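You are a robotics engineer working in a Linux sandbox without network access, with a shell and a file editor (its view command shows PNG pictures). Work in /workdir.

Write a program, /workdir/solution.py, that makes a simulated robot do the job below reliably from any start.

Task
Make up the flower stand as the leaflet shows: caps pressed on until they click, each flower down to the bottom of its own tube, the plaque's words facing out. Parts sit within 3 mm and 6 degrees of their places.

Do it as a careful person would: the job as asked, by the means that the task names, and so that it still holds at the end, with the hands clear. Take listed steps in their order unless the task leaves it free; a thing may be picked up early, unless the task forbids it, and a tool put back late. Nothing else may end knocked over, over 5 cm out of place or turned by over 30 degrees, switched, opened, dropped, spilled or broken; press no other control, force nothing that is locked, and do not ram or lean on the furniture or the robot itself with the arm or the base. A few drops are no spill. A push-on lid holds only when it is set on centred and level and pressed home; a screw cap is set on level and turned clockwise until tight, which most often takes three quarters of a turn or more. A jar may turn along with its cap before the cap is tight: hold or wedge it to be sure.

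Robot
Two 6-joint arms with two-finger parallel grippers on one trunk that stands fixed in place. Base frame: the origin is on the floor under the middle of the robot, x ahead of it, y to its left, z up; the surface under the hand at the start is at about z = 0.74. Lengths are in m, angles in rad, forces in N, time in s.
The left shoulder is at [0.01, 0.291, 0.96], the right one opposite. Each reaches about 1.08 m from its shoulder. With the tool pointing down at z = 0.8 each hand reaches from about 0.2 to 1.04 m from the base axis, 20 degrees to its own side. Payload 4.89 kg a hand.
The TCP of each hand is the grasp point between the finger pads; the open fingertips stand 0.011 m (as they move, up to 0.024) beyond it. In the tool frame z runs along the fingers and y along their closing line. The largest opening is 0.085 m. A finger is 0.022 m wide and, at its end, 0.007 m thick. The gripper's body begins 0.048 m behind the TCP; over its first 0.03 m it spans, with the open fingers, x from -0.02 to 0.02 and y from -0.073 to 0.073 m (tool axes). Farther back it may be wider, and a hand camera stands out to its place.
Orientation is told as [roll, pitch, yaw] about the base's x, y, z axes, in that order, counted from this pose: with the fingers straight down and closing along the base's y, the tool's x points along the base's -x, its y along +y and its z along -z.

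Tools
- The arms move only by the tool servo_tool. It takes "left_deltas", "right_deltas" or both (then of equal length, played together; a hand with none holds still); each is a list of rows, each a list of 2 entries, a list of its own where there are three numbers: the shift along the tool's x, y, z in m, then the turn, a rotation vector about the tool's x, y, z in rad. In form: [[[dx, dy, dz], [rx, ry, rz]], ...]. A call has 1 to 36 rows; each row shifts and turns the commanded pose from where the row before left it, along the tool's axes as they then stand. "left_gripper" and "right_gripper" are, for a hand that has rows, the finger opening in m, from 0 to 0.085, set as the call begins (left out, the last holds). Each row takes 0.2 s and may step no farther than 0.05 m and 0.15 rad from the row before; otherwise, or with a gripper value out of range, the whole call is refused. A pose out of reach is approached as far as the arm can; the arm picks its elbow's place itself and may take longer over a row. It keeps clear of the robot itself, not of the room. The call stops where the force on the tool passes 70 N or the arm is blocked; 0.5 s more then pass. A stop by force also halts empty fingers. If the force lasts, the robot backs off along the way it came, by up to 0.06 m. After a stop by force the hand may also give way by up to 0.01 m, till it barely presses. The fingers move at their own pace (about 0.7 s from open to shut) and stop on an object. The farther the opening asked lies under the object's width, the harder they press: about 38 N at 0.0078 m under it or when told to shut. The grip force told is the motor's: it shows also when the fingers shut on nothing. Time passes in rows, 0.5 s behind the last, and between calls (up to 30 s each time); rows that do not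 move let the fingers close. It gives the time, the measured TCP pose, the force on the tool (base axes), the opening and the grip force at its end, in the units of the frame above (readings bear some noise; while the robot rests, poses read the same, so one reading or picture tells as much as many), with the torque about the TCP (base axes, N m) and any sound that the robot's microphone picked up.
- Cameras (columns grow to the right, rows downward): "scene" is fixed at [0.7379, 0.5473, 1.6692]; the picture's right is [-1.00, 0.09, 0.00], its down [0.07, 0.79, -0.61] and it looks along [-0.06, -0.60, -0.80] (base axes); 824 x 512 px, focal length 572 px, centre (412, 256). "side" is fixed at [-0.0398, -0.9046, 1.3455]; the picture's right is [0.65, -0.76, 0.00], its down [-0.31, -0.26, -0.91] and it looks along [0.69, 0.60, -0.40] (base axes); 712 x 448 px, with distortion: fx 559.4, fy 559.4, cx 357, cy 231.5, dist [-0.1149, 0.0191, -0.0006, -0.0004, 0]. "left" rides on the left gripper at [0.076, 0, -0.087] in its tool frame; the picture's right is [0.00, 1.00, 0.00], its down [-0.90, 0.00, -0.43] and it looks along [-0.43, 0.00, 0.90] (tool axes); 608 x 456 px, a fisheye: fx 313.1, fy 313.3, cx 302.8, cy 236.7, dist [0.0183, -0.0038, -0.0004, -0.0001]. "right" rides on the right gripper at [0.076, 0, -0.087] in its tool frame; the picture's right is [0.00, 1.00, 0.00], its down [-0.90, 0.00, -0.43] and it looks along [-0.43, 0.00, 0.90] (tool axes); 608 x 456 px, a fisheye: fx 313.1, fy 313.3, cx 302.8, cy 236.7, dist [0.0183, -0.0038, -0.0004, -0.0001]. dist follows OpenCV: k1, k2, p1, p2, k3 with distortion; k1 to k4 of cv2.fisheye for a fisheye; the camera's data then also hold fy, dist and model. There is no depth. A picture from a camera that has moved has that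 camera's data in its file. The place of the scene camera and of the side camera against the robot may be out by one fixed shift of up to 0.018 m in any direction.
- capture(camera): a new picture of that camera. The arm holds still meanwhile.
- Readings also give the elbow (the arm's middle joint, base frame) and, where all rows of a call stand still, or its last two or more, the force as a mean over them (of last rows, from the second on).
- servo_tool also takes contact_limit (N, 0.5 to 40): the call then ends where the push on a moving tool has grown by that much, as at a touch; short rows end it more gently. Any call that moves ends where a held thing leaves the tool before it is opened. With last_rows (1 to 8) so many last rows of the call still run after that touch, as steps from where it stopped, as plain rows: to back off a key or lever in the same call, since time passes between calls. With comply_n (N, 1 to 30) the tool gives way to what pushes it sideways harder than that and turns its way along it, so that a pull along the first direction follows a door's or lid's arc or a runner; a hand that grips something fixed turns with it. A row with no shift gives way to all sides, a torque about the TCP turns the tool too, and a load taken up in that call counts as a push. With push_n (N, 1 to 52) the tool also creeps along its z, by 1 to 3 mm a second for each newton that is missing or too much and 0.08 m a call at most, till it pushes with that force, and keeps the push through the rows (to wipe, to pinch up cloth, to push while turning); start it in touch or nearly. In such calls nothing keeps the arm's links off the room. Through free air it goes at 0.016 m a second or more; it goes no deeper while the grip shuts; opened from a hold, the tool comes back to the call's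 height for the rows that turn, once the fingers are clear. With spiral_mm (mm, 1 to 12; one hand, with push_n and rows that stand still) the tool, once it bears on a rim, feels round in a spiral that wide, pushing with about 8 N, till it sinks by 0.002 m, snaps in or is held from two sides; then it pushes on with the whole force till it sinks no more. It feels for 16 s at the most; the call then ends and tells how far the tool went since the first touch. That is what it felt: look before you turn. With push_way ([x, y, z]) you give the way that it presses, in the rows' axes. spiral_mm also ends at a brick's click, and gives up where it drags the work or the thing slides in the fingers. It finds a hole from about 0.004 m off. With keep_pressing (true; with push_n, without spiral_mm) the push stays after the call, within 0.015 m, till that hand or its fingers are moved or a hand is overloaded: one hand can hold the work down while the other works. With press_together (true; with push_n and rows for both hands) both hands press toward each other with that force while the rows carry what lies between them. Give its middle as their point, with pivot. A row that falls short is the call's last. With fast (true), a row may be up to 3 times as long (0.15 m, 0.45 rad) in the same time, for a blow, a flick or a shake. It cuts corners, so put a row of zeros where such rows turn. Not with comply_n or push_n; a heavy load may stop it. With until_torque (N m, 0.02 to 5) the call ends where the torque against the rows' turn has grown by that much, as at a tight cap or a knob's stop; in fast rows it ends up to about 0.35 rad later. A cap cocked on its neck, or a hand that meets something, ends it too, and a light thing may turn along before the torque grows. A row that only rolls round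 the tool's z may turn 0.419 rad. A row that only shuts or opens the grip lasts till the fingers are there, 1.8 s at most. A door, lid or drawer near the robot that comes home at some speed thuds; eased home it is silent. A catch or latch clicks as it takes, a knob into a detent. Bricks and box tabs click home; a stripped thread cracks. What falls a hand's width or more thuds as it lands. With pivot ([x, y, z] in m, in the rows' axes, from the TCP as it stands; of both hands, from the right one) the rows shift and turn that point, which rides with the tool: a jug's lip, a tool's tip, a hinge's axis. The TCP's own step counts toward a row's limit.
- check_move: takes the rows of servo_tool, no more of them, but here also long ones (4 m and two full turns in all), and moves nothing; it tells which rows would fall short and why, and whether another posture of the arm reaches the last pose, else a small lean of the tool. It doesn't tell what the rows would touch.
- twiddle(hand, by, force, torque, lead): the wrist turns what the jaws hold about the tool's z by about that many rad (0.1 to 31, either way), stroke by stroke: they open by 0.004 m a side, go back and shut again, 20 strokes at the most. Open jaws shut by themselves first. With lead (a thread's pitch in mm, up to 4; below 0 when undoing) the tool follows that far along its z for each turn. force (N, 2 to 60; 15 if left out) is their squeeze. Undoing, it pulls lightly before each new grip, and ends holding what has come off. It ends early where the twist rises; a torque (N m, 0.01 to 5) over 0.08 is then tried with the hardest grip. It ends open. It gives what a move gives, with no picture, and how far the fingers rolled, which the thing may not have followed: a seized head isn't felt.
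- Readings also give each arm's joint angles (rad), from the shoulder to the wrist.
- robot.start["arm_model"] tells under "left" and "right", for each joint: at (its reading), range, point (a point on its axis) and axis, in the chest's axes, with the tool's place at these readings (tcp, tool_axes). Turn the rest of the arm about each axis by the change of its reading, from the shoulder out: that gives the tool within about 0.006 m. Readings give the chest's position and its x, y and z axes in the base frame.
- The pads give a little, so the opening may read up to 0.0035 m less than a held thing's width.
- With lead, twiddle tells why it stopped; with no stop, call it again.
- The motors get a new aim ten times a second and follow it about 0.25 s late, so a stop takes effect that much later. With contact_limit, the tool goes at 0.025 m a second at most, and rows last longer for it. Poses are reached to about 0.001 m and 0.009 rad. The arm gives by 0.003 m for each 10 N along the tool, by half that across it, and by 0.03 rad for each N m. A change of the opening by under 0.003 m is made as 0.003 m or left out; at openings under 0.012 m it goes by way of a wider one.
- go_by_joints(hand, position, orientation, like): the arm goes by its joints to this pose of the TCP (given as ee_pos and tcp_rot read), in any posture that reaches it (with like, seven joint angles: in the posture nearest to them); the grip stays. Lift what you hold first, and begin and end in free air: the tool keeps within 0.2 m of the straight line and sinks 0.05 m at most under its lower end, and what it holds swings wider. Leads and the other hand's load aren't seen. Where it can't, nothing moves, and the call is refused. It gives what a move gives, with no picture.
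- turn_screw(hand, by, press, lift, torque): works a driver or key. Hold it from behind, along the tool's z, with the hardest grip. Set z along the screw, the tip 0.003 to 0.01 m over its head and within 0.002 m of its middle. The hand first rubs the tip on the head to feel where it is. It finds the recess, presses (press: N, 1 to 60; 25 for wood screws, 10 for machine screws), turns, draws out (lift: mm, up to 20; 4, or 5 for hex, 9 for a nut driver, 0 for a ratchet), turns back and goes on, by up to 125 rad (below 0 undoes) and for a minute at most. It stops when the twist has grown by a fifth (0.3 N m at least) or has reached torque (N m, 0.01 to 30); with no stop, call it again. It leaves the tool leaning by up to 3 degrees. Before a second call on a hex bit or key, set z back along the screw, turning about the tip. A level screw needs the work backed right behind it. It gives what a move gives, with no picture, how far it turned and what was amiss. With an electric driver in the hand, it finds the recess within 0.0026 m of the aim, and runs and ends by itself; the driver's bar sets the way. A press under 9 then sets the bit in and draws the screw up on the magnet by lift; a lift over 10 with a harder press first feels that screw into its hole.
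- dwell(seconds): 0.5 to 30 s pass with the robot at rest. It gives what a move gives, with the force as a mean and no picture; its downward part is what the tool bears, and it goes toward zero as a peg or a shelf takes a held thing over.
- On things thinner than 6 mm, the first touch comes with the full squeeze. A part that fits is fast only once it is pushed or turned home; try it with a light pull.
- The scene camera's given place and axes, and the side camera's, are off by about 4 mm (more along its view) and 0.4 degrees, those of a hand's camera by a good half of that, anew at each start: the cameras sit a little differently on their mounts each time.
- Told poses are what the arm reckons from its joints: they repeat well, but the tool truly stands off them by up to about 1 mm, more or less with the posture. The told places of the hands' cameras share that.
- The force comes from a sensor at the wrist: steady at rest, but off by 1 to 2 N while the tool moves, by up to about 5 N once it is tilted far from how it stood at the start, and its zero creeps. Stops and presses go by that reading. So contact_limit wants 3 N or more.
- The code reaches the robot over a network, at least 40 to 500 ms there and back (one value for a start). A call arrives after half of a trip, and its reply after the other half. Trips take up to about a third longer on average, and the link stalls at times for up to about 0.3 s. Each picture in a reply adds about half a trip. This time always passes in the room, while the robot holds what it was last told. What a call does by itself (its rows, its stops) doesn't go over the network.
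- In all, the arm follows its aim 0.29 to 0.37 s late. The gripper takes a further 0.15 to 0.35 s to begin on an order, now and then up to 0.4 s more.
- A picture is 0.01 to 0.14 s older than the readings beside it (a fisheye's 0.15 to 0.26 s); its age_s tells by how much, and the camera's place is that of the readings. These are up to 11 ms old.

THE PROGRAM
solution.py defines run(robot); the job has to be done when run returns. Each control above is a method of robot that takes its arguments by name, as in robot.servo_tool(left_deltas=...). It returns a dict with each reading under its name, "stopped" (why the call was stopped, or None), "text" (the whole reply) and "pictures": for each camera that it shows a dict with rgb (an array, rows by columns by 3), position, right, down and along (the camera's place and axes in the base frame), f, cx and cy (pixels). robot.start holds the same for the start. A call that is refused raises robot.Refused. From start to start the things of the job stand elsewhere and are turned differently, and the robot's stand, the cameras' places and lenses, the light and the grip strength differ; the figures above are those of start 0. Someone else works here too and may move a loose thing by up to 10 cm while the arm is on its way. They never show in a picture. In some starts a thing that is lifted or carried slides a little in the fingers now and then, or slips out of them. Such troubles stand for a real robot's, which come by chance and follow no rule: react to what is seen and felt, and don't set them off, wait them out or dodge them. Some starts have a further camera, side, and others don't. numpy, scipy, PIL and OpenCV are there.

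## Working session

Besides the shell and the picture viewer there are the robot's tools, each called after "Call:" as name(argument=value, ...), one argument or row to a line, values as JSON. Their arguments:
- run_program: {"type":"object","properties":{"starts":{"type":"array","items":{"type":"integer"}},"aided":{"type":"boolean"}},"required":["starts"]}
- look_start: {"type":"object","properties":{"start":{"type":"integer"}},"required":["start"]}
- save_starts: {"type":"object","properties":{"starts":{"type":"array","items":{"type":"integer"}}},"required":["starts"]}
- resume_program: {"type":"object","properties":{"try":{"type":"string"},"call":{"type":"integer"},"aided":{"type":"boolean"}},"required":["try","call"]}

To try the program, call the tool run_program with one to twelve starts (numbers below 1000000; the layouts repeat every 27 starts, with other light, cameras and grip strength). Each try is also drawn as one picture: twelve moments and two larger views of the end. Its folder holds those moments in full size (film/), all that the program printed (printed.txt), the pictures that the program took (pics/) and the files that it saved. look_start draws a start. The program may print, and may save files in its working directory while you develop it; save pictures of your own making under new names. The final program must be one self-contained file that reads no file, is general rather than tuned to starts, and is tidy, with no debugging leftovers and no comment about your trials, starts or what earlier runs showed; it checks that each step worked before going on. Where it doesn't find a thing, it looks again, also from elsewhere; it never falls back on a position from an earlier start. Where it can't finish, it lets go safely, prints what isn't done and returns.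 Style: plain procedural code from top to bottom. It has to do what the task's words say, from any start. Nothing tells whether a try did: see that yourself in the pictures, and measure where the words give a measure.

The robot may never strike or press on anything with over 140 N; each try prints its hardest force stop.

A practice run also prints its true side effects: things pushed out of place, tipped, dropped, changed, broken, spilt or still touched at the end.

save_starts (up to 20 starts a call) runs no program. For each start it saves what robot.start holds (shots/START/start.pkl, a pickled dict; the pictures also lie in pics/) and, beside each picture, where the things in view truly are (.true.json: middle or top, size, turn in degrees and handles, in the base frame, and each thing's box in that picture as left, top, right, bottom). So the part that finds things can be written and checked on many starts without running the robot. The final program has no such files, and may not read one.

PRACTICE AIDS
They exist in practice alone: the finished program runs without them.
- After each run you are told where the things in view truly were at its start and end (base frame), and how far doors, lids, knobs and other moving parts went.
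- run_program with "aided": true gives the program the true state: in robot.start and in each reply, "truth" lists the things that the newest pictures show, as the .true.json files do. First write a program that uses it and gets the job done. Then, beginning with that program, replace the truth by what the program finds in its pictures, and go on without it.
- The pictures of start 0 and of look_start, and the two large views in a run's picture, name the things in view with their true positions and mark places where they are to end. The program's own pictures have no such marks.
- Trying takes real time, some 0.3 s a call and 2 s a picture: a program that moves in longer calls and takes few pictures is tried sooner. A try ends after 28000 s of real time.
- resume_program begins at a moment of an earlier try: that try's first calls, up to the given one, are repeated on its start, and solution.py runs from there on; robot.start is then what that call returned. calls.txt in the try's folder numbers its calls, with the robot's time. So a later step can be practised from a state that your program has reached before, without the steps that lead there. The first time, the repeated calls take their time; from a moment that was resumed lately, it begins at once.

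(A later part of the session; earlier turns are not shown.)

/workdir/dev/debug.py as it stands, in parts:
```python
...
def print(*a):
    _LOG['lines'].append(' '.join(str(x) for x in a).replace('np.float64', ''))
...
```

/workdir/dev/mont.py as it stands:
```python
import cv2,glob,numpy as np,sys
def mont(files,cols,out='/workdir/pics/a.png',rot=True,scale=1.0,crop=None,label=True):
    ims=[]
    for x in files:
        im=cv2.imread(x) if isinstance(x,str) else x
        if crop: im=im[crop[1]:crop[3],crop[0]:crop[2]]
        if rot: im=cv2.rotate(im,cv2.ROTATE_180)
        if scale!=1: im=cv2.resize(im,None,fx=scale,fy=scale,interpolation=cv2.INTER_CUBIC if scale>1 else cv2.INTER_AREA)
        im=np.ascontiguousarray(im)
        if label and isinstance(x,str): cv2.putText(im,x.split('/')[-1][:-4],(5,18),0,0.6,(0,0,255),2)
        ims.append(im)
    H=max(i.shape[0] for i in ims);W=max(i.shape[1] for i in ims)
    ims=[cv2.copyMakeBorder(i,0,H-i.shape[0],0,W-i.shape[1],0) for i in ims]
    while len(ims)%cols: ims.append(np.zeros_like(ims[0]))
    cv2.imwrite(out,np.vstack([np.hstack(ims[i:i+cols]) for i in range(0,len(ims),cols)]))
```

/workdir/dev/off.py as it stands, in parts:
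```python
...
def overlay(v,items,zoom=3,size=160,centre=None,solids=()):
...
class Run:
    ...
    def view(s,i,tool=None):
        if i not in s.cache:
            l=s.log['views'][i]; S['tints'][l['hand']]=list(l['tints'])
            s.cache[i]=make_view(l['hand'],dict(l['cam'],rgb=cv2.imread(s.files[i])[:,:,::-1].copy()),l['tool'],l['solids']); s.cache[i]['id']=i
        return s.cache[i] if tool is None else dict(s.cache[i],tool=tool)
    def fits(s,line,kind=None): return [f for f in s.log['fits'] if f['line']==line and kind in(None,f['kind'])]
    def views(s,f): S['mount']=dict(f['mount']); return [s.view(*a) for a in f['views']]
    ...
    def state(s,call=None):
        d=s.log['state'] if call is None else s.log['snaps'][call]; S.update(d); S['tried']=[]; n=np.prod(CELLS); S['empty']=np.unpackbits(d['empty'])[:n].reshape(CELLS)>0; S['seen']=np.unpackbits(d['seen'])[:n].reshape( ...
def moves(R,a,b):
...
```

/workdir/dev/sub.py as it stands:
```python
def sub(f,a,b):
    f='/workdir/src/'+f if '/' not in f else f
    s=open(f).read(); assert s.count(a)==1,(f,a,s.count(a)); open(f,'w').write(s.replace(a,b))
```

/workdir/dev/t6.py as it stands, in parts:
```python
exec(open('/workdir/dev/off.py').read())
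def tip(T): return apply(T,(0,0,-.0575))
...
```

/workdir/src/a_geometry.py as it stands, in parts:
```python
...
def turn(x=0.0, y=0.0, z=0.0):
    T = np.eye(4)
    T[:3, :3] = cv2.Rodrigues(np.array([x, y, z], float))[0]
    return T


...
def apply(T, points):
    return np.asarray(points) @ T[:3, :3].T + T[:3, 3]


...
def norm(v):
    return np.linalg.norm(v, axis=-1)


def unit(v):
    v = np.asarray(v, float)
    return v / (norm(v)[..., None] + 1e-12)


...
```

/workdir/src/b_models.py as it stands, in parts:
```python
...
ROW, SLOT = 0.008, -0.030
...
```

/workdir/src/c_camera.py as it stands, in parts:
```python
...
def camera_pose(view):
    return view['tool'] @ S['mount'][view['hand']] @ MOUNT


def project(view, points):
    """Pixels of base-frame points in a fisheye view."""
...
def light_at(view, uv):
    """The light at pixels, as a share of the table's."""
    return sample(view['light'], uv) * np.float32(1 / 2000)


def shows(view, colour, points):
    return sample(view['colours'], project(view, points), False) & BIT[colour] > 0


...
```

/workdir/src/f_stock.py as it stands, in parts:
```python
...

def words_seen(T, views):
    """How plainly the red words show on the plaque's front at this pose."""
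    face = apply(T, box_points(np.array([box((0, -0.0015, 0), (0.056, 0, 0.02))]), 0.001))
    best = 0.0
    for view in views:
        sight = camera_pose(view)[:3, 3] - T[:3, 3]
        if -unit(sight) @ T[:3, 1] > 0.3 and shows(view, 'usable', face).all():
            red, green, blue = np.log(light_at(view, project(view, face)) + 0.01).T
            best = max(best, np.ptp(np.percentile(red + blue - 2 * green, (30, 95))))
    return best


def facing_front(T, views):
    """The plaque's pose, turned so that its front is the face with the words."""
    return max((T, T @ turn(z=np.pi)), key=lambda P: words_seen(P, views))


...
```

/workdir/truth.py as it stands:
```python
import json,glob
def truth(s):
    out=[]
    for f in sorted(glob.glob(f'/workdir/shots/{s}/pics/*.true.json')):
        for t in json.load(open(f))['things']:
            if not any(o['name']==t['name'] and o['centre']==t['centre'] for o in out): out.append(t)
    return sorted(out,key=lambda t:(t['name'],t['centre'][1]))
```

Call:
run_program(
  starts=[28,29,35,37,39,41,42,45],
)

```text
start 28: the program ran to its end; ended at 1289 s after 781 calls; force stops 0; side effects: none; picture: runs/041_start28/film.png
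truly, at the start (base frame, m): slate stand base middle [0.62, -0.053, 0.752], turned -87.0 degrees; stand post middle [0.693, 0.451, 0.78], turned -114.0 degrees; stand post middle [0.351, 0.169, 0.78], turned 3.0 degrees; top rail middle [0.509, 0.01, 0.746], turned -96.0 degrees; water tube middle [0.744, 0.383, 0.805], turned -87.0 degrees; short rose middle [0.469, -0.274, 0.752], turned 167.0 degrees; water tube middle [0.747, 0.323, 0.805], turned -87.0 degrees; short daisy middle [0.849, -0.434, 0.754], turned 180.0 degrees; water tube middle [0.751, 0.263, 0.805], turned -87.0 degrees; short gerbera middle [0.682, -0.548, 0.755], turned -24.0 degrees; water tube middle [0.754, 0.204, 0.805], turned -87.0 degrees; short carnation middle [0.617, -0.471, 0.754], turned 177.0 degrees; gift plaque middle [0.595, -0.29, 0.772], turned -83.0 degrees; tube cap middle [0.664, 0.36, 0.747], turned 157.0 degrees; tube cap middle [0.526, 0.214, 0.747], turned -156.0 degrees; tube cap middle [0.429, 0.064, 0.747], turned 3.0 degrees
truly, at the end (base frame, m): slate stand base middle [0.62, -0.053, 0.752], turned -87.0 degrees; stand post middle [0.621, 0.084, 0.79], turned -87.0 degrees; stand post middle [0.635, -0.189, 0.79], turned -87.0 degrees; top rail middle [0.628, -0.053, 0.822], turned -87.0 degrees; water tube middle [0.626, -0.022, 0.805], turned -168.0 degrees; short rose middle [0.624, 0.041, 0.845], turned 96.0 degrees; water tube middle [0.629, -0.084, 0.805], turned -159.0 degrees; short daisy middle [0.625, -0.023, 0.851], turned 105.0 degrees; water tube middle [0.633, -0.146, 0.805], turned -129.0 degrees; short gerbera middle [0.628, -0.085, 0.832], turned -36.0 degrees; water tube middle [0.622, 0.041, 0.805], turned -89.0 degrees; short carnation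 middle [0.635, -0.147, 0.862], turned 170.0 degrees; gift plaque middle [0.59, -0.054, 0.774], turned -87.0 degrees; tube cap middle [0.633, -0.146, 0.861], turned 21.0 degrees; tube cap middle [0.626, -0.022, 0.861], turned -171.0 degrees; tube cap middle [0.622, 0.041, 0.861], turned 9.0 degrees
placed 16 cpu 190 MB 368 | TROUBLE stopped in row 10 (right hand): the held thing left the tool

start 29: the program ran to its end; ended at 1389 s after 797 calls; force stops 0; side effects: none; picture: runs/041_start29/film.png
truly, at the start (base frame, m): slate stand base middle [0.607, 0.054, 0.752], turned -92.0 degrees; stand post middle [0.502, 0.438, 0.78], turned -102.0 degrees; stand post middle [0.569, 0.261, 0.78], turned -161.0 degrees; top rail middle [0.471, -0.039, 0.746], turned 86.0 degrees; water tube middle [0.738, 0.381, 0.805], turned -84.0 degrees; short rose middle [0.485, -0.211, 0.752], turned -73.0 degrees; water tube middle [0.744, 0.321, 0.805], turned -84.0 degrees; short daisy middle [0.862, -0.453, 0.754], turned -169.0 degrees; water tube middle [0.75, 0.261, 0.805], turned -84.0 degrees; short gerbera middle [0.547, -0.412, 0.755], turned 141.0 degrees; water tube middle [0.756, 0.201, 0.805], turned -84.0 degrees; short carnation middle [0.759, -0.07, 0.754], turned -151.0 degrees; gift plaque middle [0.616, -0.211, 0.772], turned -103.0 degrees; tube cap middle [0.469, 0.362, 0.747], turned -115.0 degrees; tube cap middle [0.51, 0.213, 0.747], turned -31.0 degrees; tube cap middle [0.829, 0.43, 0.747], turned 90.0 degrees
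truly, at the end (base frame, m): slate stand base middle [0.607, 0.054, 0.752], turned -92.0 degrees; stand post middle [0.62, 0.19, 0.79], turned -92.0 degrees; stand post middle [0.611, -0.084, 0.79], turned -92.0 degrees; top rail middle [0.616, 0.053, 0.822], turned 88.0 degrees; water tube middle [0.613, -0.04, 0.805], turned -132.0 degrees; short rose middle [0.619, 0.148, 0.845], turned 108.0 degrees; water tube middle [0.614, 0.022, 0.805], turned -72.0 degrees; short daisy middle [0.615, 0.083, 0.851], turned 98.0 degrees; water tube middle [0.616, 0.085, 0.805], turned -71.0 degrees; short gerbera middle [0.615, 0.022, 0.832], turned 128.0 degrees; water tube middle [0.618, 0.147, 0.805], turned -71.0 degrees; short carnation middle [0.614, -0.041, 0.862], turned 165.0 degrees; gift plaque middle [0.577, 0.054, 0.774], turned -92.0 degrees; tube cap middle [0.613, -0.04, 0.861], turned -165.0 degrees; tube cap middle [0.616, 0.085, 0.861], turned -16.0 degrees; tube cap middle [0.618, 0.147, 0.861], turned 25.0 degrees
placed 16 cpu 143 MB 318 |

start 35: the program ran to its end; ended at 681 s after 384 calls; force stops 0; side effects: none; picture: runs/041_start35/film.png
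truly, at the start (base frame, m): slate stand base middle [0.696, -0.02, 0.752], turned -91.0 degrees; stand post middle [0.713, 0.45, 0.78], turned 82.0 degrees; stand post middle [0.838, -0.055, 0.78], turned -126.0 degrees; top rail middle [0.608, -0.03, 0.746], turned -90.0 degrees; water tube middle [0.839, 0.408, 0.805], turned -87.0 degrees; short rose middle [0.754, -0.391, 0.752], turned -179.0 degrees; water tube middle [0.843, 0.348, 0.805], turned -87.0 degrees; short daisy middle [0.632, -0.461, 0.754], turned -77.0 degrees; water tube middle [0.846, 0.288, 0.805], turned -87.0 degrees; short gerbera middle [0.931, -0.338, 0.755], turned 6.0 degrees; water tube middle [0.85, 0.228, 0.805], turned -87.0 degrees; short carnation middle [0.598, -0.23, 0.755], turned 97.0 degrees; gift plaque middle [0.684, -0.301, 0.772], turned -81.0 degrees; tube cap middle [0.83, 0.148, 0.747], turned 111.0 degrees; tube cap middle [0.601, 0.167, 0.747], turned 88.0 degrees; tube cap middle [0.509, -0.075, 0.747], turned 60.0 degrees
truly, at the end (base frame, m): slate stand base middle [0.696, -0.02, 0.752], turned -91.0 degrees; stand post middle [0.707, 0.117, 0.79], turned 89.0 degrees; stand post middle [0.702, -0.157, 0.79], turned -91.0 degrees; top rail middle [0.608, -0.03, 0.746], turned -90.0 degrees; water tube middle [0.839, 0.408, 0.805], turned -87.0 degrees; short rose middle [0.754, -0.391, 0.752], turned -179.0 degrees; water tube middle [0.843, 0.348, 0.805], turned -87.0 degrees; short daisy middle [0.632, -0.461, 0.754], turned -77.0 degrees; water tube middle [0.846, 0.288, 0.805], turned -87.0 degrees; short gerbera middle [0.931, -0.338, 0.755], turned 6.0 degrees; water tube middle [0.85, 0.228, 0.805], turned -87.0 degrees; short carnation middle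 [0.539, 0.275, 0.754], turned 96.0 degrees; gift plaque middle [0.667, -0.02, 0.774], turned 89.0 degrees; tube cap middle [0.83, 0.148, 0.747], turned 111.0 degrees; tube cap middle [0.41, 0.07, 0.747], turned 114.0 degrees; tube cap middle [0.411, -0.111, 0.747], turned 67.0 degrees
placed 3 cpu 190 MB 365 | TROUBLE no way to take hold of the rail | TROUBLE no way to take hold of the rail | TROUBLE no way to take hold of the rail | TROUBLE no way to take hold of the rail | TROUBLE no way to take hold of the rail | TROUBLE no way to take hold of the rail | TROUBLE no way to take hold of the rail | Not done: rail, tube, tube, tube, tube, cap, cap, cap, cap, gerbera, rose, daisy, carnation

start 37: the program ran to its end; ended at 1354 s after 798 calls; force stops 0; side effects: none; picture: runs/041_start37/film.png
truly, at the start (base frame, m): slate stand base middle [0.683, -0.124, 0.752], turned -91.0 degrees; stand post middle [0.802, -0.002, 0.781], turned 9.0 degrees; stand post middle [0.951, 0.243, 0.78], turned -89.0 degrees; top rail middle [0.49, -0.174, 0.746], turned -134.0 degrees; water tube middle [0.83, 0.289, 0.805], turned -92.0 degrees; short rose middle [0.894, -0.544, 0.752], turned -1.0 degrees; water tube middle [0.828, 0.229, 0.805], turned -92.0 degrees; short daisy middle [0.961, -0.474, 0.754], turned -174.0 degrees; water tube middle [0.825, 0.17, 0.805], turned -92.0 degrees; short gerbera middle [0.798, -0.143, 0.756], turned -143.0 degrees; water tube middle [0.823, 0.11, 0.805], turned -92.0 degrees; short carnation middle [0.691, -0.542, 0.754], turned -22.0 degrees; gift plaque middle [0.598, -0.411, 0.772], turned -52.0 degrees; tube cap middle [0.552, 0.082, 0.747], turned 157.0 degrees; tube cap middle [0.812, -0.062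, 0.747], turned -90.0 degrees; tube cap middle [0.664, 0.192, 0.747], turned -180.0 degrees
truly, at the end (base frame, m): slate stand base middle [0.683, -0.124, 0.752], turned -91.0 degrees; stand post middle [0.694, 0.012, 0.79], turned 89.0 degrees; stand post middle [0.688, -0.262, 0.79], turned -91.0 degrees; top rail middle [0.691, -0.125, 0.822], turned 89.0 degrees; water tube middle [0.69, -0.156, 0.805], turned -155.0 degrees; short rose middle [0.694, -0.032, 0.845], turned 78.0 degrees; water tube middle [0.689, -0.217, 0.805], turned -154.0 degrees; short daisy middle [0.692, -0.095, 0.851], turned 109.0 degrees; water tube middle [0.691, -0.094, 0.805], turned -77.0 degrees; short gerbera middle [0.688, -0.156, 0.832], turned 148.0 degrees; water tube middle [0.693, -0.032, 0.805], turned -80.0 degrees; short carnation middle [0.69, -0.218, 0.862], turned 165.0 degrees; gift plaque middle [0.653, -0.123, 0.774], turned -91.0 degrees; tube cap middle [0.691, -0.094, 0.861], turned 148.0 degrees; tube cap middle [0.689, -0.217, 0.861], turned -117.0 degrees; tube cap middle [0.693, -0.032, 0.862], turned 160.0 degrees
placed 16 cpu 196 MB 364 | TROUBLE stopped in row 10 (right hand): the held thing left the tool | TROUBLE stopped in row 10 (right hand): the held thing left the tool

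start 39: the program ran to its end; ended at 961 s after 489 calls; force stops 0; side effects: none; picture: runs/041_start39/film.png
truly, at the start (base frame, m): slate stand base middle [0.703, -0.087, 0.752], turned -85.0 degrees; stand post middle [0.826, 0.02, 0.78], turned 112.0 degrees; stand post middle [0.542, 0.33, 0.78], turned 23.0 degrees; top rail middle [0.604, -0.093, 0.746], turned -89.0 degrees; water tube middle [0.855, 0.297, 0.805], turned -93.0 degrees; short rose middle [0.524, -0.44, 0.752], turned -69.0 degrees; water tube middle [0.852, 0.237, 0.805], turned -93.0 degrees; short daisy middle [0.898, -0.598, 0.754], turned 98.0 degrees; water tube middle [0.849, 0.177, 0.805], turned -93.0 degrees; short gerbera middle [0.816, -0.122, 0.755], turned 69.0 degrees; water tube middle [0.845, 0.117, 0.805], turned -93.0 degrees; short carnation middle [0.708, -0.555, 0.754], turned 146.0 degrees; gift plaque middle [0.683, -0.349, 0.772], turned -77.0 degrees; tube cap middle [0.506, -0.136, 0.747], turned 4.0 degrees; tube cap middle [0.478, 0.104, 0.747], turned -139.0 degrees; tube cap middle [0.679, 0.115, 0.747], turned -178.0 degrees
truly, at the end (base frame, m): slate stand base middle [0.704, -0.087, 0.752], turned -85.0 degrees; stand post middle [0.7, 0.05, 0.79], turned 95.0 degrees; stand post middle [0.724, -0.222, 0.79], turned -85.0 degrees; top rail middle [0.604, -0.093, 0.746], turned -89.0 degrees; water tube middle [0.855, 0.297, 0.805], turned -93.0 degrees; short rose middle [0.524, -0.44, 0.752], turned -69.0 degrees; water tube middle [0.852, 0.237, 0.805], turned -93.0 degrees; short daisy middle [0.898, -0.598, 0.754], turned 98.0 degrees; water tube middle [0.849, 0.177, 0.805], turned -93.0 degrees; short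 gerbera middle [0.816, -0.122, 0.755], turned 69.0 degrees; water tube middle [0.845, 0.117, 0.805], turned -93.0 degrees; short carnation middle [0.708, -0.555, 0.754], turned 146.0 degrees; gift plaque middle [0.645, -0.091, 0.761], turned -86.0 degrees; tube cap middle [0.506, -0.136, 0.747], turned 4.0 degrees; tube cap middle [0.478, 0.104, 0.747], turned -139.0 degrees; tube cap middle [0.679, 0.115, 0.747], turned -178.0 degrees
placed 2 cpu 237 MB 371 | TROUBLE the post has left the fingers | TROUBLE the plaque does not go in | TROUBLE the plaque does not sit in its place | TROUBLE no way to take hold of the plaque | TROUBLE no way to take hold of the plaque | TROUBLE no way to take hold of the plaque | TROUBLE no way to take hold of the plaque | TROUBLE no way to take hold of the plaque | Not done: plaque, rail, tube, tube, tube, tube, cap, cap, cap, cap, gerbera, rose, daisy, carnation

start 41: the program ran to its end; ended at 2158 s after 1248 calls; force stops 0; side effects: none; picture: runs/041_start41/film.png
truly, at the start (base frame, m): slate stand base middle [0.7, -0.097, 0.752], turned -93.0 degrees; stand post middle [0.857, 0.392, 0.78], turned -86.0 degrees; stand post middle [0.829, -0.067, 0.78], turned -151.0 degrees; top rail middle [0.576, -0.012, 0.746], turned -92.0 degrees; water tube middle [0.826, 0.324, 0.805], turned -84.0 degrees; short rose middle [0.72, -0.453, 0.752], turned 36.0 degrees; water tube middle [0.832, 0.264, 0.805], turned -84.0 degrees; short daisy middle [0.688, -0.63, 0.754], turned 61.0 degrees; water tube middle [0.838, 0.205, 0.805], turned -84.0 degrees; short gerbera middle [0.574, -0.432, 0.755], turned -62.0 degrees; water tube middle [0.844, 0.145, 0.805], turned -84.0 degrees; short carnation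 middle [1.081, -0.227, 0.834], turned -53.0 degrees; gift plaque middle [0.564, -0.247, 0.772], turned -95.0 degrees; tube cap middle [0.916, 0.244, 0.747], turned -16.0 degrees; tube cap middle [0.62, 0.234, 0.747], turned 36.0 degrees; tube cap middle [0.466, 0.166, 0.747], turned -71.0 degrees
truly, at the end (base frame, m): slate stand base middle [0.7, -0.097, 0.752], turned -93.0 degrees; stand post middle [0.701, -0.235, 0.79], turned -93.0 degrees; stand post middle [0.716, 0.039, 0.79], turned -93.0 degrees; top rail middle [0.709, -0.098, 0.822], turned -93.0 degrees; water tube middle [0.703, -0.191, 0.805], turned -120.0 degrees; short rose middle [0.714, -0.006, 0.845], turned 75.0 degrees; water tube middle [0.707, -0.13, 0.805], turned -88.0 degrees; short daisy middle [0.709, -0.069, 0.851], turned 109.0 degrees; water tube middle [0.71, -0.068, 0.805], turned -103.0 degrees; short gerbera middle [0.706, -0.13, 0.832], turned -16.0 degrees; water tube middle [0.713, -0.006, 0.805], turned -71.0 degrees; short carnation middle [1.081, -0.227, 0.834], turned -53.0 degrees; gift plaque middle [0.67, -0.096, 0.774], turned -93.0 degrees; tube cap middle [0.703, -0.191, 0.861], turned -63.0 degrees; tube cap middle [0.71, -0.068, 0.861], turned 3.0 degrees; tube cap middle [0.713, -0.006, 0.861], turned -76.0 degrees
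placed 15 cpu 264 MB 423 | TROUBLE no way to take hold of the carnation | TROUBLE no way to take hold of the carnation | TROUBLE no way to take hold of the carnation | TROUBLE no way to take hold of the carnation | TROUBLE no way to take hold of the carnation | TROUBLE no way to take hold of the carnation | TROUBLE no way to take hold of the carnation | Not done: carnation

start 42: the program ran to its end; ended at 1245 s after 714 calls; force stops 0; side effects: none; picture: runs/041_start42/film.png
truly, at the start (base frame, m): slate stand base middle [0.595, -0.096, 0.752], turned -94.0 degrees; stand post middle [0.916, 0.317, 0.78], turned -76.0 degrees; stand post middle [0.595, 0.367, 0.78], turned -150.0 degrees; top rail middle [0.494, -0.014, 0.746], turned -88.0 degrees; water tube middle [0.753, 0.325, 0.805], turned -94.0 degrees; short rose middle [0.852, -0.408, 0.752], turned 155.0 degrees; water tube middle [0.748, 0.265, 0.805], turned -94.0 degrees; short daisy middle [0.755, -0.589, 0.754], turned -121.0 degrees; water tube middle [0.744, 0.205, 0.805], turned -94.0 degrees; short gerbera middle [0.347, -0.225, 0.755], turned 37.0 degrees; water tube middle [0.74, 0.146, 0.805], turned -94.0 degrees; short carnation middle [0.655, -0.565, 0.754], turned -168.0 degrees; gift plaque middle [0.599, -0.336, 0.772], turned -89.0 degrees; tube cap middle [0.639, 0.448, 0.747], turned 9.0 degrees; tube cap middle [0.708, -0.067, 0.747], turned -64.0 degrees; tube cap middle [0.699, 0.423, 0.747], turned 81.0 degrees
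truly, at the end (base frame, m): slate stand base middle [0.595, -0.096, 0.752], turned -94.0 degrees; stand post middle [0.594, -0.233, 0.79], turned -94.0 degrees; stand post middle [0.613, 0.04, 0.79], turned -94.0 degrees; top rail middle [0.604, -0.096, 0.822], turned -94.0 degrees; water tube middle [0.61, -0.004, 0.805], turned -143.0 degrees; short rose middle [0.61, -0.004, 0.845], turned 107.0 degrees; water tube middle [0.601, -0.127, 0.805], turned -160.0 degrees; short daisy middle [0.605, -0.067, 0.851], turned 118.0 degrees; water tube middle [0.597, -0.19, 0.805], turned -172.0 degrees; short gerbera middle [0.6, -0.127, 0.832], turned -16.0 degrees; water tube middle [0.605, -0.065, 0.805], turned -83.0 degrees; short carnation middle [0.598, -0.187, 0.862], turned -61.0 degrees; gift plaque middle [0.566, -0.094, 0.774], turned -94.0 degrees; tube cap middle [0.605, -0.065, 0.861], turned -34.0 degrees; tube cap middle [0.597, -0.19, 0.861], turned -3.0 degrees; tube cap middle [0.601, -0.127, 0.861], turned 36.0 degrees
placed 16 cpu 152 MB 322 |

start 45: the program ran to its end; ended at 1597 s after 798 calls; force stops 0; side effects: none; picture: runs/041_start45/film.png
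truly, at the start (base frame, m): slate stand base middle [0.73, 0.031, 0.752], turned -90.0 degrees; stand post middle [0.737, 0.246, 0.78], turned 95.0 degrees; stand post middle [0.958, 0.41, 0.78], turned -8.0 degrees; top rail middle [0.534, 0.031, 0.746], turned 53.0 degrees; water tube middle [0.837, 0.481, 0.805], turned -83.0 degrees; short rose middle [0.708, -0.386, 0.752], turned -135.0 degrees; water tube middle [0.844, 0.421, 0.805], turned -83.0 degrees; short daisy middle [0.825, -0.472, 0.754], turned 143.0 degrees; water tube middle [0.851, 0.362, 0.805], turned -83.0 degrees; short gerbera middle [0.932, -0.271, 0.755], turned 51.0 degrees; water tube middle [0.858, 0.302, 0.805], turned -83.0 degrees; short carnation middle [0.922, -0.378, 0.754], turned -19.0 degrees; gift plaque middle [0.548, -0.177, 0.772], turned -115.0 degrees; tube cap middle [0.841, 0.169, 0.747], turned 59.0 degrees; tube cap middle [0.665, 0.451, 0.747], turned 79.0 degrees; tube cap middle [0.599, 0.345, 0.747], turned -171.0 degrees
truly, at the end (base frame, m): slate stand base middle [0.73, 0.031, 0.752], turned -90.0 degrees; stand post middle [0.739, 0.168, 0.79], turned 90.0 degrees; stand post middle [0.737, -0.106, 0.79], turned -90.0 degrees; top rail middle [0.738, 0.03, 0.822], turned 90.0 degrees; water tube middle [0.738, 0.062, 0.806], turned -143.0 degrees; short rose middle [0.739, 0.125, 0.845], turned 109.0 degrees; water tube middle [0.738, -0.001, 0.805], turned -144.0 degrees; short daisy middle [0.737, 0.06, 0.851], turned 100.0 degrees; water tube middle [0.738, -0.063, 0.805], turned -113.0 degrees; short gerbera middle [0.737, -0.001, 0.832], turned 31.0 degrees; water tube middle [0.738, 0.124, 0.806], turned -69.0 degrees; short carnation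 middle [0.74, -0.064, 0.862], turned -180.0 degrees; gift plaque middle [0.7, 0.031, 0.774], turned -90.0 degrees; tube cap middle [0.738, -0.063, 0.861], turned 43.0 degrees; tube cap middle [0.739, 0.124, 0.861], turned 56.0 degrees; tube cap middle [0.738, -0.001, 0.861], turned 119.0 degrees
placed 16 cpu 162 MB 367 | TROUBLE the cap is not where it was seen
```

```bash
cd /workdir; for s in 35 39; do grep -v "  base \[" runs/041_start$s/log.txt | sed 's/  */ /g' | cut -c1-110 | head -95; echo; done
```

```text
0 missing []
1 short 3.1 6 [0.0, 0.4, 0.6]
2 missing []
3 FILL 0 post call 41 t 74
4 look post 0.86 [ 0.4 14.6]
5 plan left 0.01 [0.712 0.45 0.807] 0 0.042 [0. 0. 1.]
6 there 84 0.9
7 grip 18.1 39.2
8 put 0 0
10 measure 0.94 [1.4 0.2 1. ] [ 7. 5.8 -1. ]
12 measure 0.88 [-0.1 -0.3 -0.1] [-2.9 -1. -1.2]
13 lower True 0.8 [0.8, -0.6, -0.2] 18.1
15 seated [(0.86), (0.69), (0.56)] [0.1 0.3 0.5] 0.4
16 FILL 1 post call 83 t 161
17 look post 0.85 [ 1. 28.4]
18 plan right 0.04 [ 0.839 -0.054 0.808] 0 0.042 [0. 0. 1.]
19 there 84 0.89
20 grip 18.1 38.8
21 put 0 0
23 measure 0.88 [-0.2 0.1 0.3] [2.1 3.1 0.3]
25 measure 0.79 [ 0.1 0.1 -0.2] [ 1.2 -2.2 -0.1]
26 lower True 0.5 [-0.4, 0.1, 1.0] 18.1
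28 seated [(0.81), (0.66), (0.53)] [-0.2 0.4 0.5] 0.3
29 FILL 2 plaque call 125 t 220
30 short 3.6 7 [0.1, -0.1, -0.8]
31 look plaque 0.78 [1.7 9. ]
32 plan right 0.05 [ 0.684 -0.3 0.802] 0 0.027 [0. 0. 1.]
33 there 60 0.87
34 grip 2.7 34.0
35 put 0 0
37 measure 0.92 [-0.3 -0.6 0.3] [ 0.4 -3.8 1.6]
39 measure 0.94 [-0.2 0.2 0.3] [ 0.5 0.5 -0.1]
40 lower True 1.0 [-0.5, 0.2, 0.5] 2.7
42 seated [(0.74), (0.72), (0.7)] [ 0.1 -0.2 0.2] 0.3
43 FILL 3 rail call 165 t 308
44 aside cap
45 look cap 0.91 [0.7 9.4]
46 plan left 0.02 [0.601 0.167 0.767] 0 0.055 [0. 0. 1.]
47 there 72 0.89
48 grip 17.5 38.9
49 put down [0.41 0.07 0.766] 0
50 aside carnation
51 look carnation 0.88 [ 2.7 22.3]
52 plan left 0.15 [ 0.628 -0.222 0.773] 17 0.029 [0. 0. 1.]
53 there 74 0.8
54 grip 4.9 4.6
55 put down [0.568 0.28 0.775] 8
56 aside cap
57 short 4.5 5 [0.0, -0.3, -1.1]
58 short 3.2 4 [0.5, 0.0, 0.3]
59 look cap 0.93 [ 0.8 26.8]
60 plan right 0.0 [ 0.508 -0.073 0.768] 1 0.055 [0. 0. 1.]
61 there 72 0.87
62 grip 17.5 38.9
63 put down [ 0.41 -0.11 0.767] 0
64 TROUBLE no way to take hold of the rail
65 missing []
66 FILL 3 rail call 266 t 475
67 TROUBLE no way to take hold of the rail
68 missing []
69 FILL 3 rail call 288 t 514
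70 TROUBLE no way to take hold of the rail
71 short 4.2 2 [-0.3, -0.2, -0.6]
72 missing []
73 FILL 3 rail call 311 t 551
74 TROUBLE no way to take hold of the rail
75 short 4.2 7 [-0.1, 0.2, 0.4]
76 missing []
77 FILL 3 rail call 334 t 587
78 TROUBLE no way to take hold of the rail
79 missing []
80 FILL 3 rail call 356 t 624
81 TROUBLE no way to take hold of the rail
82 short 4.0 4 [-0.3, -0.3, -0.4]
83 missing []
84 FILL 3 rail call 379 t 661
85 TROUBLE no way to take hold of the rail
86 short 4.8 6 [-0.1, 0.0, -0.3]
87 Not done: rail, tube, tube, tube, tube, cap, cap, cap, cap, gerbera, rose, daisy, carnation

0 missing []
1 missing []
2 FILL 0 post call 41 t 78
3 look post 0.93 [ 0.7 10.1]
4 plan left 0.03 [0.543 0.33 0.804] 0 0.042 [0. 0. 1.]
5 there 84 0.94
6 grip 18.0 33.2
7 TROUBLE the post has left the fingers
8 missing []
9 FILL 0 post call 85 t 168
10 short 3.2 2 [0.5, 0.4, -0.3]
11 look post 0.86 [ 0.4 10.8]
12 plan left 0.04 [0.826 0.021 0.805] 0 0.042 [0. 0. 1.]
13 there 84 0.89
14 grip 18.0 32.6
15 put 0 0
17 measure 0.93 [ 0.1 2.6 -9.6] [-1.9 2.1 1.1]
19 measure 0.88 [-0.1 0.2 0.2] [ 0.8 -1.4 -0.3]
20 lower True 0.5 [-0.4, -0.1, 1.1] 18.0
22 seated [(0.83), (0.63), (0.51)] [ 0.1 -0.1 0.5] 0.1
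23 FILL 1 post call 122 t 250
24 look post 0.85 [2. 7.3]
25 plan left 1.43 [0.581 0.294 0.765] 44 0.072 [0. 0. 1.]
26 there 82 0.87
27 grip 48.0 32.4
28 put 45 0
30 measure 0.78 [-0.1 0.4 3. ] [ 2.2 -21. -2.6]
32 measure 0.8 [-0.1 -0.1 -0.3] [ 0.3 -0.3 3.7]
33 lower True 1.0 [0.3, -1.6, 3.2] 48.0
35 seated [(0.84), (0.5), (0.47)] [-0. -0.1 0.7] 0.4
36 FILL 2 plaque call 164 t 328
37 look plaque 0.76 [ 0.5 10.8]
38 plan right 0.06 [ 0.683 -0.35 0.8 ] 0 0.027 [0. 0. 1.]
39 there 60 0.84
40 grip 2.7 27.8
41 put 0 0
43 measure 0.59 [-0.2 -0.9 1.7] [-4. 3. 2.1]
45 measure 0.66 [-0.2 -0. 0.2] [ 0.3 -7.1 -0.7]
46 lower True 17.4 [0.5, 0.1, 0.1] 2.7
47 lower True 17.4 [0.5, -0.2, 0.4] 2.7
49 measure 0.73 [ 0.4 -0.2 1.7] [ 0.4 -2.8 0.5]
50 lower True 10.5 [-2.3, -0.5, -1.1] 2.7
51 lower True 9.6 [-0.2, -0.1, -0.2] 2.7
53 measure 0.76 [ 1.2 -0.2 2.1] [ -0.9 -200.6 -1.3]
54 lower True 17.6 [-0.3, 0.4, 0.8] 2.7
55 lower True 17.5 [0.2, 0.0, 1.0] 2.7
57 measure 0.79 [0.2 0. 1.6] [-3.1 -8.6 -0.6]
58 lower True 17.5 [-0.3, 0.2, 0.9] 2.7
59 lower True 17.5 [0.3, -0.1, 0.5] 2.7
61 measure 0.82 [-0.1 0.1 1.5] [-2.9 -5.7 -0.7]
62 lower True 17.6 [0.8, 0.3, 0.8] 2.7
63 lower True 17.5 [-0.3, 0.1, 0.8] 2.7
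65 measure 0.78 [ 0.2 -0.2 1.9] [ -1.8 -11.9 0.4]
66 lower True 18.9 [0.2, -0.4, -0.1] 2.7
67 lower True 19.0 [0.2, -0.2, 1.0] 2.7
69 measure 0.8 [0.6 0.3 0.4] [-0.1 -7.9 -0.2]
70 lower True 17.7 [0.0, 0.5, 0.5] 2.7
71 lower True 17.6 [-0.5, -0.4, 0.9] 2.7
72 TROUBLE the plaque does not go in
73 FILL 2 plaque call 288 t 559
74 put 14 0
76 measure 0.65 [-1.1 -0.1 -4.6] [0. 6.4 1.4]
78 measure 0.8 [-0.6 0.3 1.5] [-1.4 14.9 2.7]
79 lower True 17.8 [0.0, -0.2, 1.3] 2.7
80 lower True 17.8 [-0.3, -0.1, 1.2] 2.7
82 measure 0.63 [0.6 0.2 1.2] [ 0.6 -6.7 0.3]
83 lower True 17.8 [-0.3, -0.4, 0.9] 2.7
84 lower True 17.4 [-0.1, -0.1, 0.2] 2.7
86 measure 0.64 [0.6 1. 1. ] [-0.8 -7.2 -0.8]
87 lower True 17.3 [0.3, 0.2, 1.0] 2.7
88 lower True 17.3 [-0.4, -0.3, 0.6] 2.7
90 measure 0.74 [-1. -1. -5.9] [-0.6 11.3 1.5]
91 lower True 11.0 [-0.5, 0.4, 0.8] 2.7
92 lower True 11.0 [-0.5, -0.2, -0.1] 2.7
94 measure 0.62 [ 0.7 0.6 -3. ] [-1.1 -1.5 1.6]
95 lower True 8.1 [-0.5, -0.4, 1.9] 2.7
96 lower True 8.0 [-0.1, -0.2, 1.8] 2.7
98 seated [(0.34), (0.31), (0.39)] [-0.4 0.8 0.9] 0.2
100 seated [(0.11), (0.36), (0.44)] [ 0.4 -0.6 15.2] 0.8
102 seated [(0.19), (0.09), (0.2)] [-0.5 -0.8 -2.3] 0.3
104 seated [(0.11), (0.16), (0.28)] [-1.4 -0.4 13.6] 1.0
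105 TROUBLE the plaque does not sit in its place
106 short 4.5 6 [-0.6, -0.4, 0.3]
107 short 4.2 6 [0.9, -0.1, -0.5]
108 missing []
109 FILL 2 plaque call 393 t 749
110 TROUBLE no way to take hold of the plaque
111 missing []
112 FILL 2 plaque call 415 t 808
113 TROUBLE no way to take hold of the plaque
114 short 3.2 8 [-0.4, -0.5, 0.8]
115 short 3.2 5 [0.3, -0.2, -1.0]
116 missing []
117 FILL 2 plaque call 439 t 868
118 TROUBLE no way to take hold of the plaque
```

View /workdir/runs/041_start35/film.png

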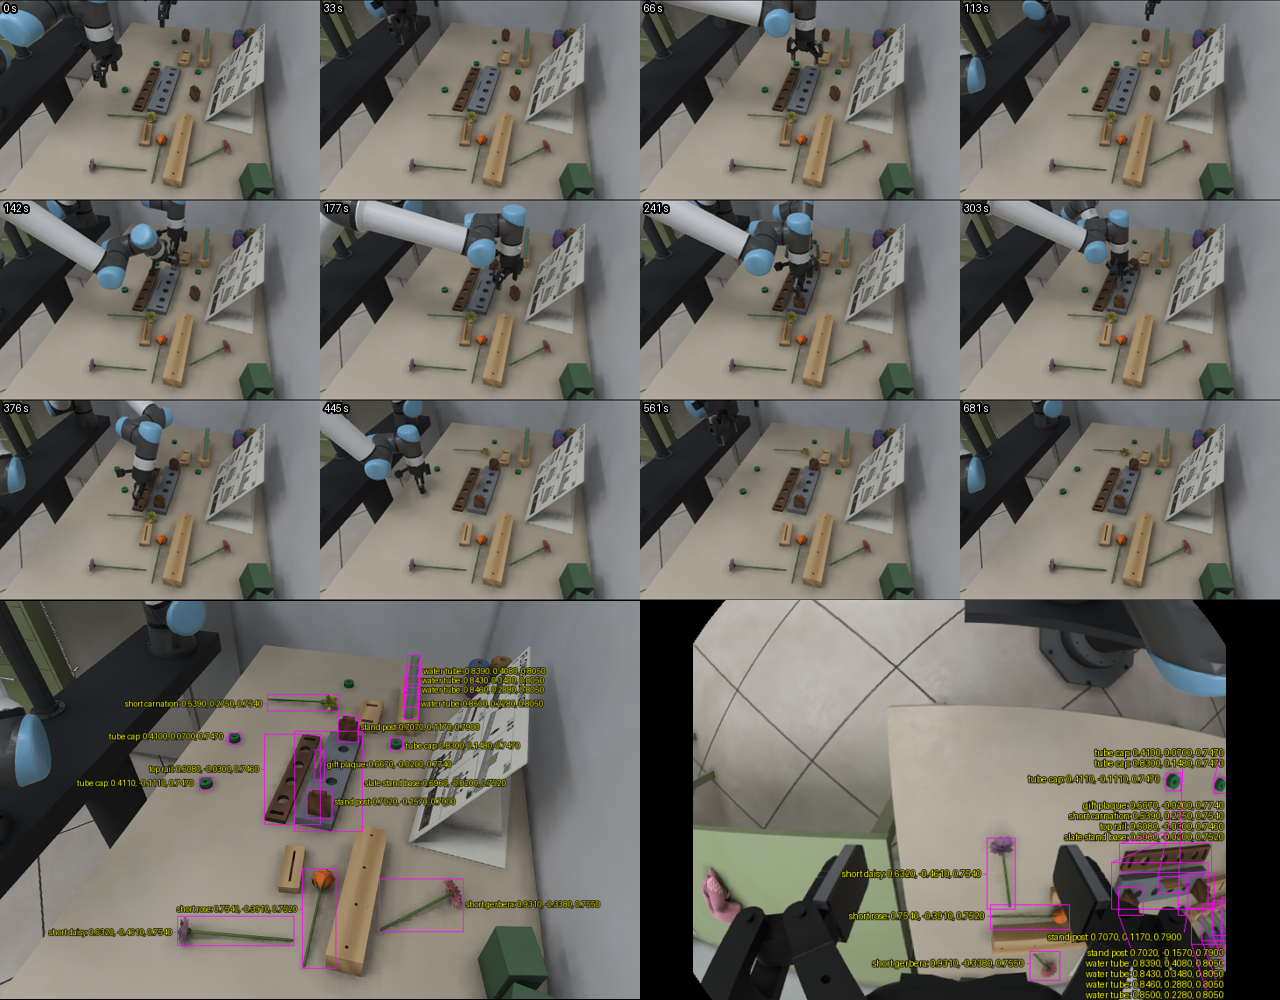

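```bash
cd /workdir; cat > /tmp/g.py <<'E'
exec(open('/workdir/dev/off.py').read())
R=Run('041_start35')
f=R.fits(31,'plaque')[0]; T=f['T']; V=R.views(f)
allv=[R.view(i) for i in range(18)]+V
ims=[]
for P in (T,T@turn(z=np.pi)):
    print('front dir',-P[:3,1])
    for v in allv:
        w=words_seen(P,[v])
        if w>0:
            d=norm(camera_pose(v)[:3,3]-P[:3,3]); print(' ',v['id'],round(w,2),round(d,2),round(-unit(camera_pose(v)[:3,3]-P[:3,3])@P[:3,1],2))
            im=overlay(v,[('plaque',P)],3,110); cv2.putText(im,'%d %.2f'%(v['id'],w),(5,20),0,0.6,(0,0,255),2); ims.append(im)
mont(ims,5,rot=False)
E
python /tmp/g.py
```

```text
front dir [-0.99 -0.15 -0.01]
  10 0.2 0.68 0.36
front dir [0.99 0.15 0.01]
  39 0.22 0.21 0.31
```

View /workdir/pics/a.png

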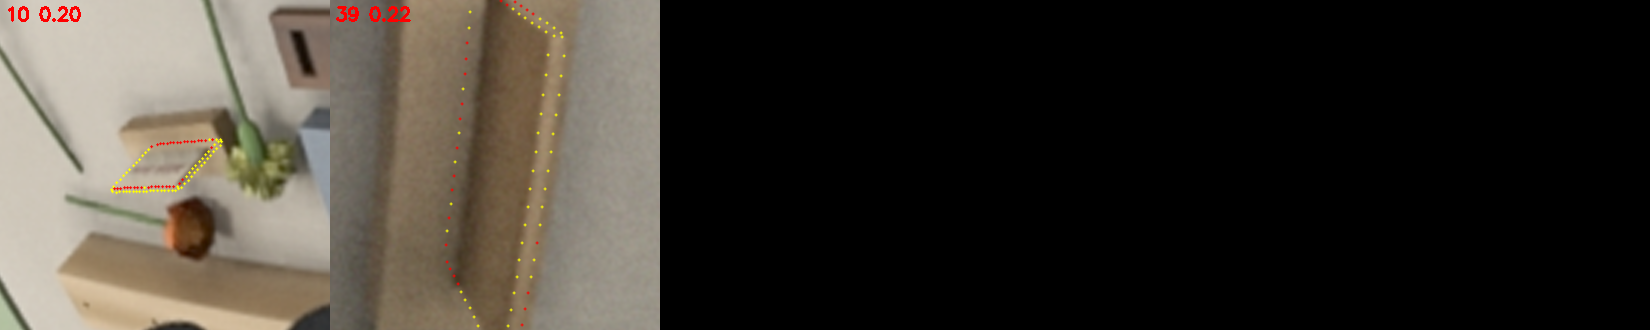

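```bash
cd /workdir; cat > /tmp/g.py <<'E'
exec(open('/workdir/dev/off.py').read())
rows=[]
for run in sorted(glob.glob('runs/03[567]_*')+glob.glob('runs/041_*')):
    if not glob.glob(run+'/log.pkl'): continue
    R=Run(run.split('/')[1]); L=R.log['lines']
    k=[i for i,l in enumerate(L) if 'look plaque' in l]
    if not k: continue
    f=R.fits(k[0],'plaque')[0]; T=f['T']; V=R.views(f)
    s=int(run.split('start')[1])%27
    t=[t for t in truth(s) if 'plaque' in t['name']][0]
    yaw=np.radians(t['yaw']); ax=np.array([np.cos(yaw),np.sin(yaw),0])
    if T[:3,0]@ax<0: T=T@turn(z=np.pi)
    for v in [R.view(i) for i in range(18)]+V:
        for side,P in ((1,T),(0,T@turn(z=np.pi))):
            sight=camera_pose(v)[:3,3]-P[:3,3]; c=-unit(sight)@P[:3,1]
            x,z=np.meshgrid(np.arange(-0.026,0.0261,0.001),np.arange(-0.01,0.0201,0.0005))
            face=apply(P,np.stack([x,0*x-0.0015,z],-1))
            if c>0.2 and shows(v,'usable',face).all():
                l=np.log(light_at(v,project(v,face)).mean(1)+0.01); red=l@(1,-2,1); 
                rows.append((s,side,c,norm(sight),words_seen(P,[v]),np.ptp(red-np.polyval(np.polyfit(z[:,0],red,1),z[:,0])),np.median(l[:,0]-l[:,2]),red))
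pickle.dump(rows,open('/tmp/rows.pkl','wb'))
A=np.array([r[:7] for r in rows])
for side in (1,0):
    for lo,hi in ((0,1),(1,1.5),(1.5,2.2),(2.2,9)):
        m=(A[:,1]==side)&(A[:,2]/A[:,3]>=lo)&(A[:,2]/A[:,3]<hi)
        if m.any(): print(side,lo,hi,m.sum(),'old',np.percentile(A[m,4],[0,50,100]),'new',np.percentile(A[m,5],[0,10,50,90,100]),'r/b',np.percentile(A[m,6],[0,10,50,90,100]))
E
python /tmp/g.py
```

```text
1 0 1 45 old [0.   0.18 0.29] new [0.07 0.14 0.19 0.26 0.31] r/b [0.15 0.21 0.25 0.29 0.32]
1 1 1.5 51 old [0.   0.25 0.38] new [0.19 0.24 0.28 0.34 0.38] r/b [0.15 0.19 0.22 0.27 0.31]
0 0 1 18 old [0.   0.   0.12] new [0.02 0.02 0.04 0.08 0.08] r/b [0.95 0.98 1.03 1.17 1.24]
0 1 1.5 23 old [0.   0.   0.22] new [0.02 0.03 0.03 0.05 0.07] r/b [1.04 1.05 1.09 1.17 1.21]
0 1.5 2.2 1 old [0.14 0.14 0.14] new [0.06 0.06 0.06 0.06 0.06] r/b [1.17 1.17 1.17 1.17 1.17]
```

```bash
cd /workdir; python - <<'E'
exec(open('/workdir/dev/sub.py').read())
s=open('/workdir/src/f_stock.py').read()
a=s.index('def words_seen'); b=s.index('def facing_front')
s=s[:a]+'''def words_seen(T, views):
    """How much the views speak for the words on the plaque's front at this pose: red lines on cream, not bare wood."""
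    x, z = np.meshgrid(np.arange(-0.026, 0.026, 0.001), np.arange(-0.008, 0.02, 0.0005))
    face, total = apply(T, np.stack([x, np.full_like(x, -0.0015), z], -1)), 0.0
    for view in views:
        facing = unit(T[:3, 3] - camera_pose(view)[:3, 3]) @ T[:3, 1]
        if facing > 0.15 and shows(view, 'usable', face).all():
            red, green, blue = np.log(light_at(view, project(view, face)).mean(1) + 0.01).T
            total += facing * (np.ptp(red + blue - 2 * green) + 0.5 - np.median(red - blue))
    return total


'''+s[b:]
open('/workdir/src/f_stock.py','w').write(s)
E
cat > /tmp/g.py <<'E'
exec(open('/workdir/dev/off.py').read())
R=Run('041_start39'); ims=[]
for line in (45,53,69):
    fs=R.fits(line,'plaque'); f=max(fs,key=lambda f:f['support'])
    b=R.fits(line-1,'base'); print(line,[round(x['support'],2) for x in b],R.log['lines'][line-1])
    R.state(164); B=b[0]['guess']
    for v in R.views(f):
        ims.append(overlay(v,[('plaque',f['T']),('base',B)],3,170,apply(B,(0,SLOT,0.01))))
mont(ims,3,rot=False)
print((B[:3,3]*1e3).round(1),np.degrees(math.atan2(B[1,0],B[0,0])))
moves(R,45,47)
E
python /tmp/g.py | cut -c1-190
```

```text
45 [np.float64(0.99), np.float64(0.97)]   base [((0.99), [0.2, 0.3]), ((0.97), [2.0, 3.9])]
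53 [np.float64(0.98), np.float64(0.97)]   base [((0.98), [0.3, 0.3]), ((0.97), [1.7, 3.6])]
69 [np.float64(0.99), np.float64(0.97)]   base [((0.99), [0.4, 0.6]), ((0.97), [1.6, 2.9])]
[705.8 -86.6 762.8] -84.9165236405416
195 L46 r 3 [685.5 -87.1 821.2] miss [-0.8  0.4 -0.6] [-0. -1. -6.] F [0.4, -0.4, -0.5] w2.7  
196 L46 r 3 [686.4 -87.1 821.5] miss [ 0.1  0.4 -0.3] [0. 0. 1.] F [0.7, -0.4, -0.5] w2.7  
197 L46 r 3 [686.1 -87.6 821.7] miss [-0.2 -0.1 -0.1] [ 0. -1.  1.] F [1.5, -0.4, -0.6] w2.7  
198 L46 r 3 [686.3 -87.5 820.3] miss [-0.   0.   5.5] [0. 0. 1.] F [0.9, 0.1, -0.5] w2.7 {'contact_limit': 3} stopped in row 3 (right hand): the force on the tool changed by as much as was a
199 L46 r 25 [677.5 -87.4 817.3] miss [0.8 1.9 6.5] [-1.  0. -2.] F [-0.2, 5.3, 11.3] w2.7  
200 L46 r 7 [676.9 -88.3 817.2] miss [ 0.2  1.  26.8] [-1.  3. -1.] F [0.5, 0.1, 0.1] w2.7 {'contact_limit': 7} stopped in row 3 (right hand): the force on the tool changed by as much as was
201 L47 r 7 [676.9 -89.2 817.2] miss [ 0.2  0.1 20.4] [-1.  1.  1.] F [0.5, -0.2, 0.4] w2.7 {'contact_limit': 7} stopped in row 3 (right hand): the force on the tool changed by as much as wa
```

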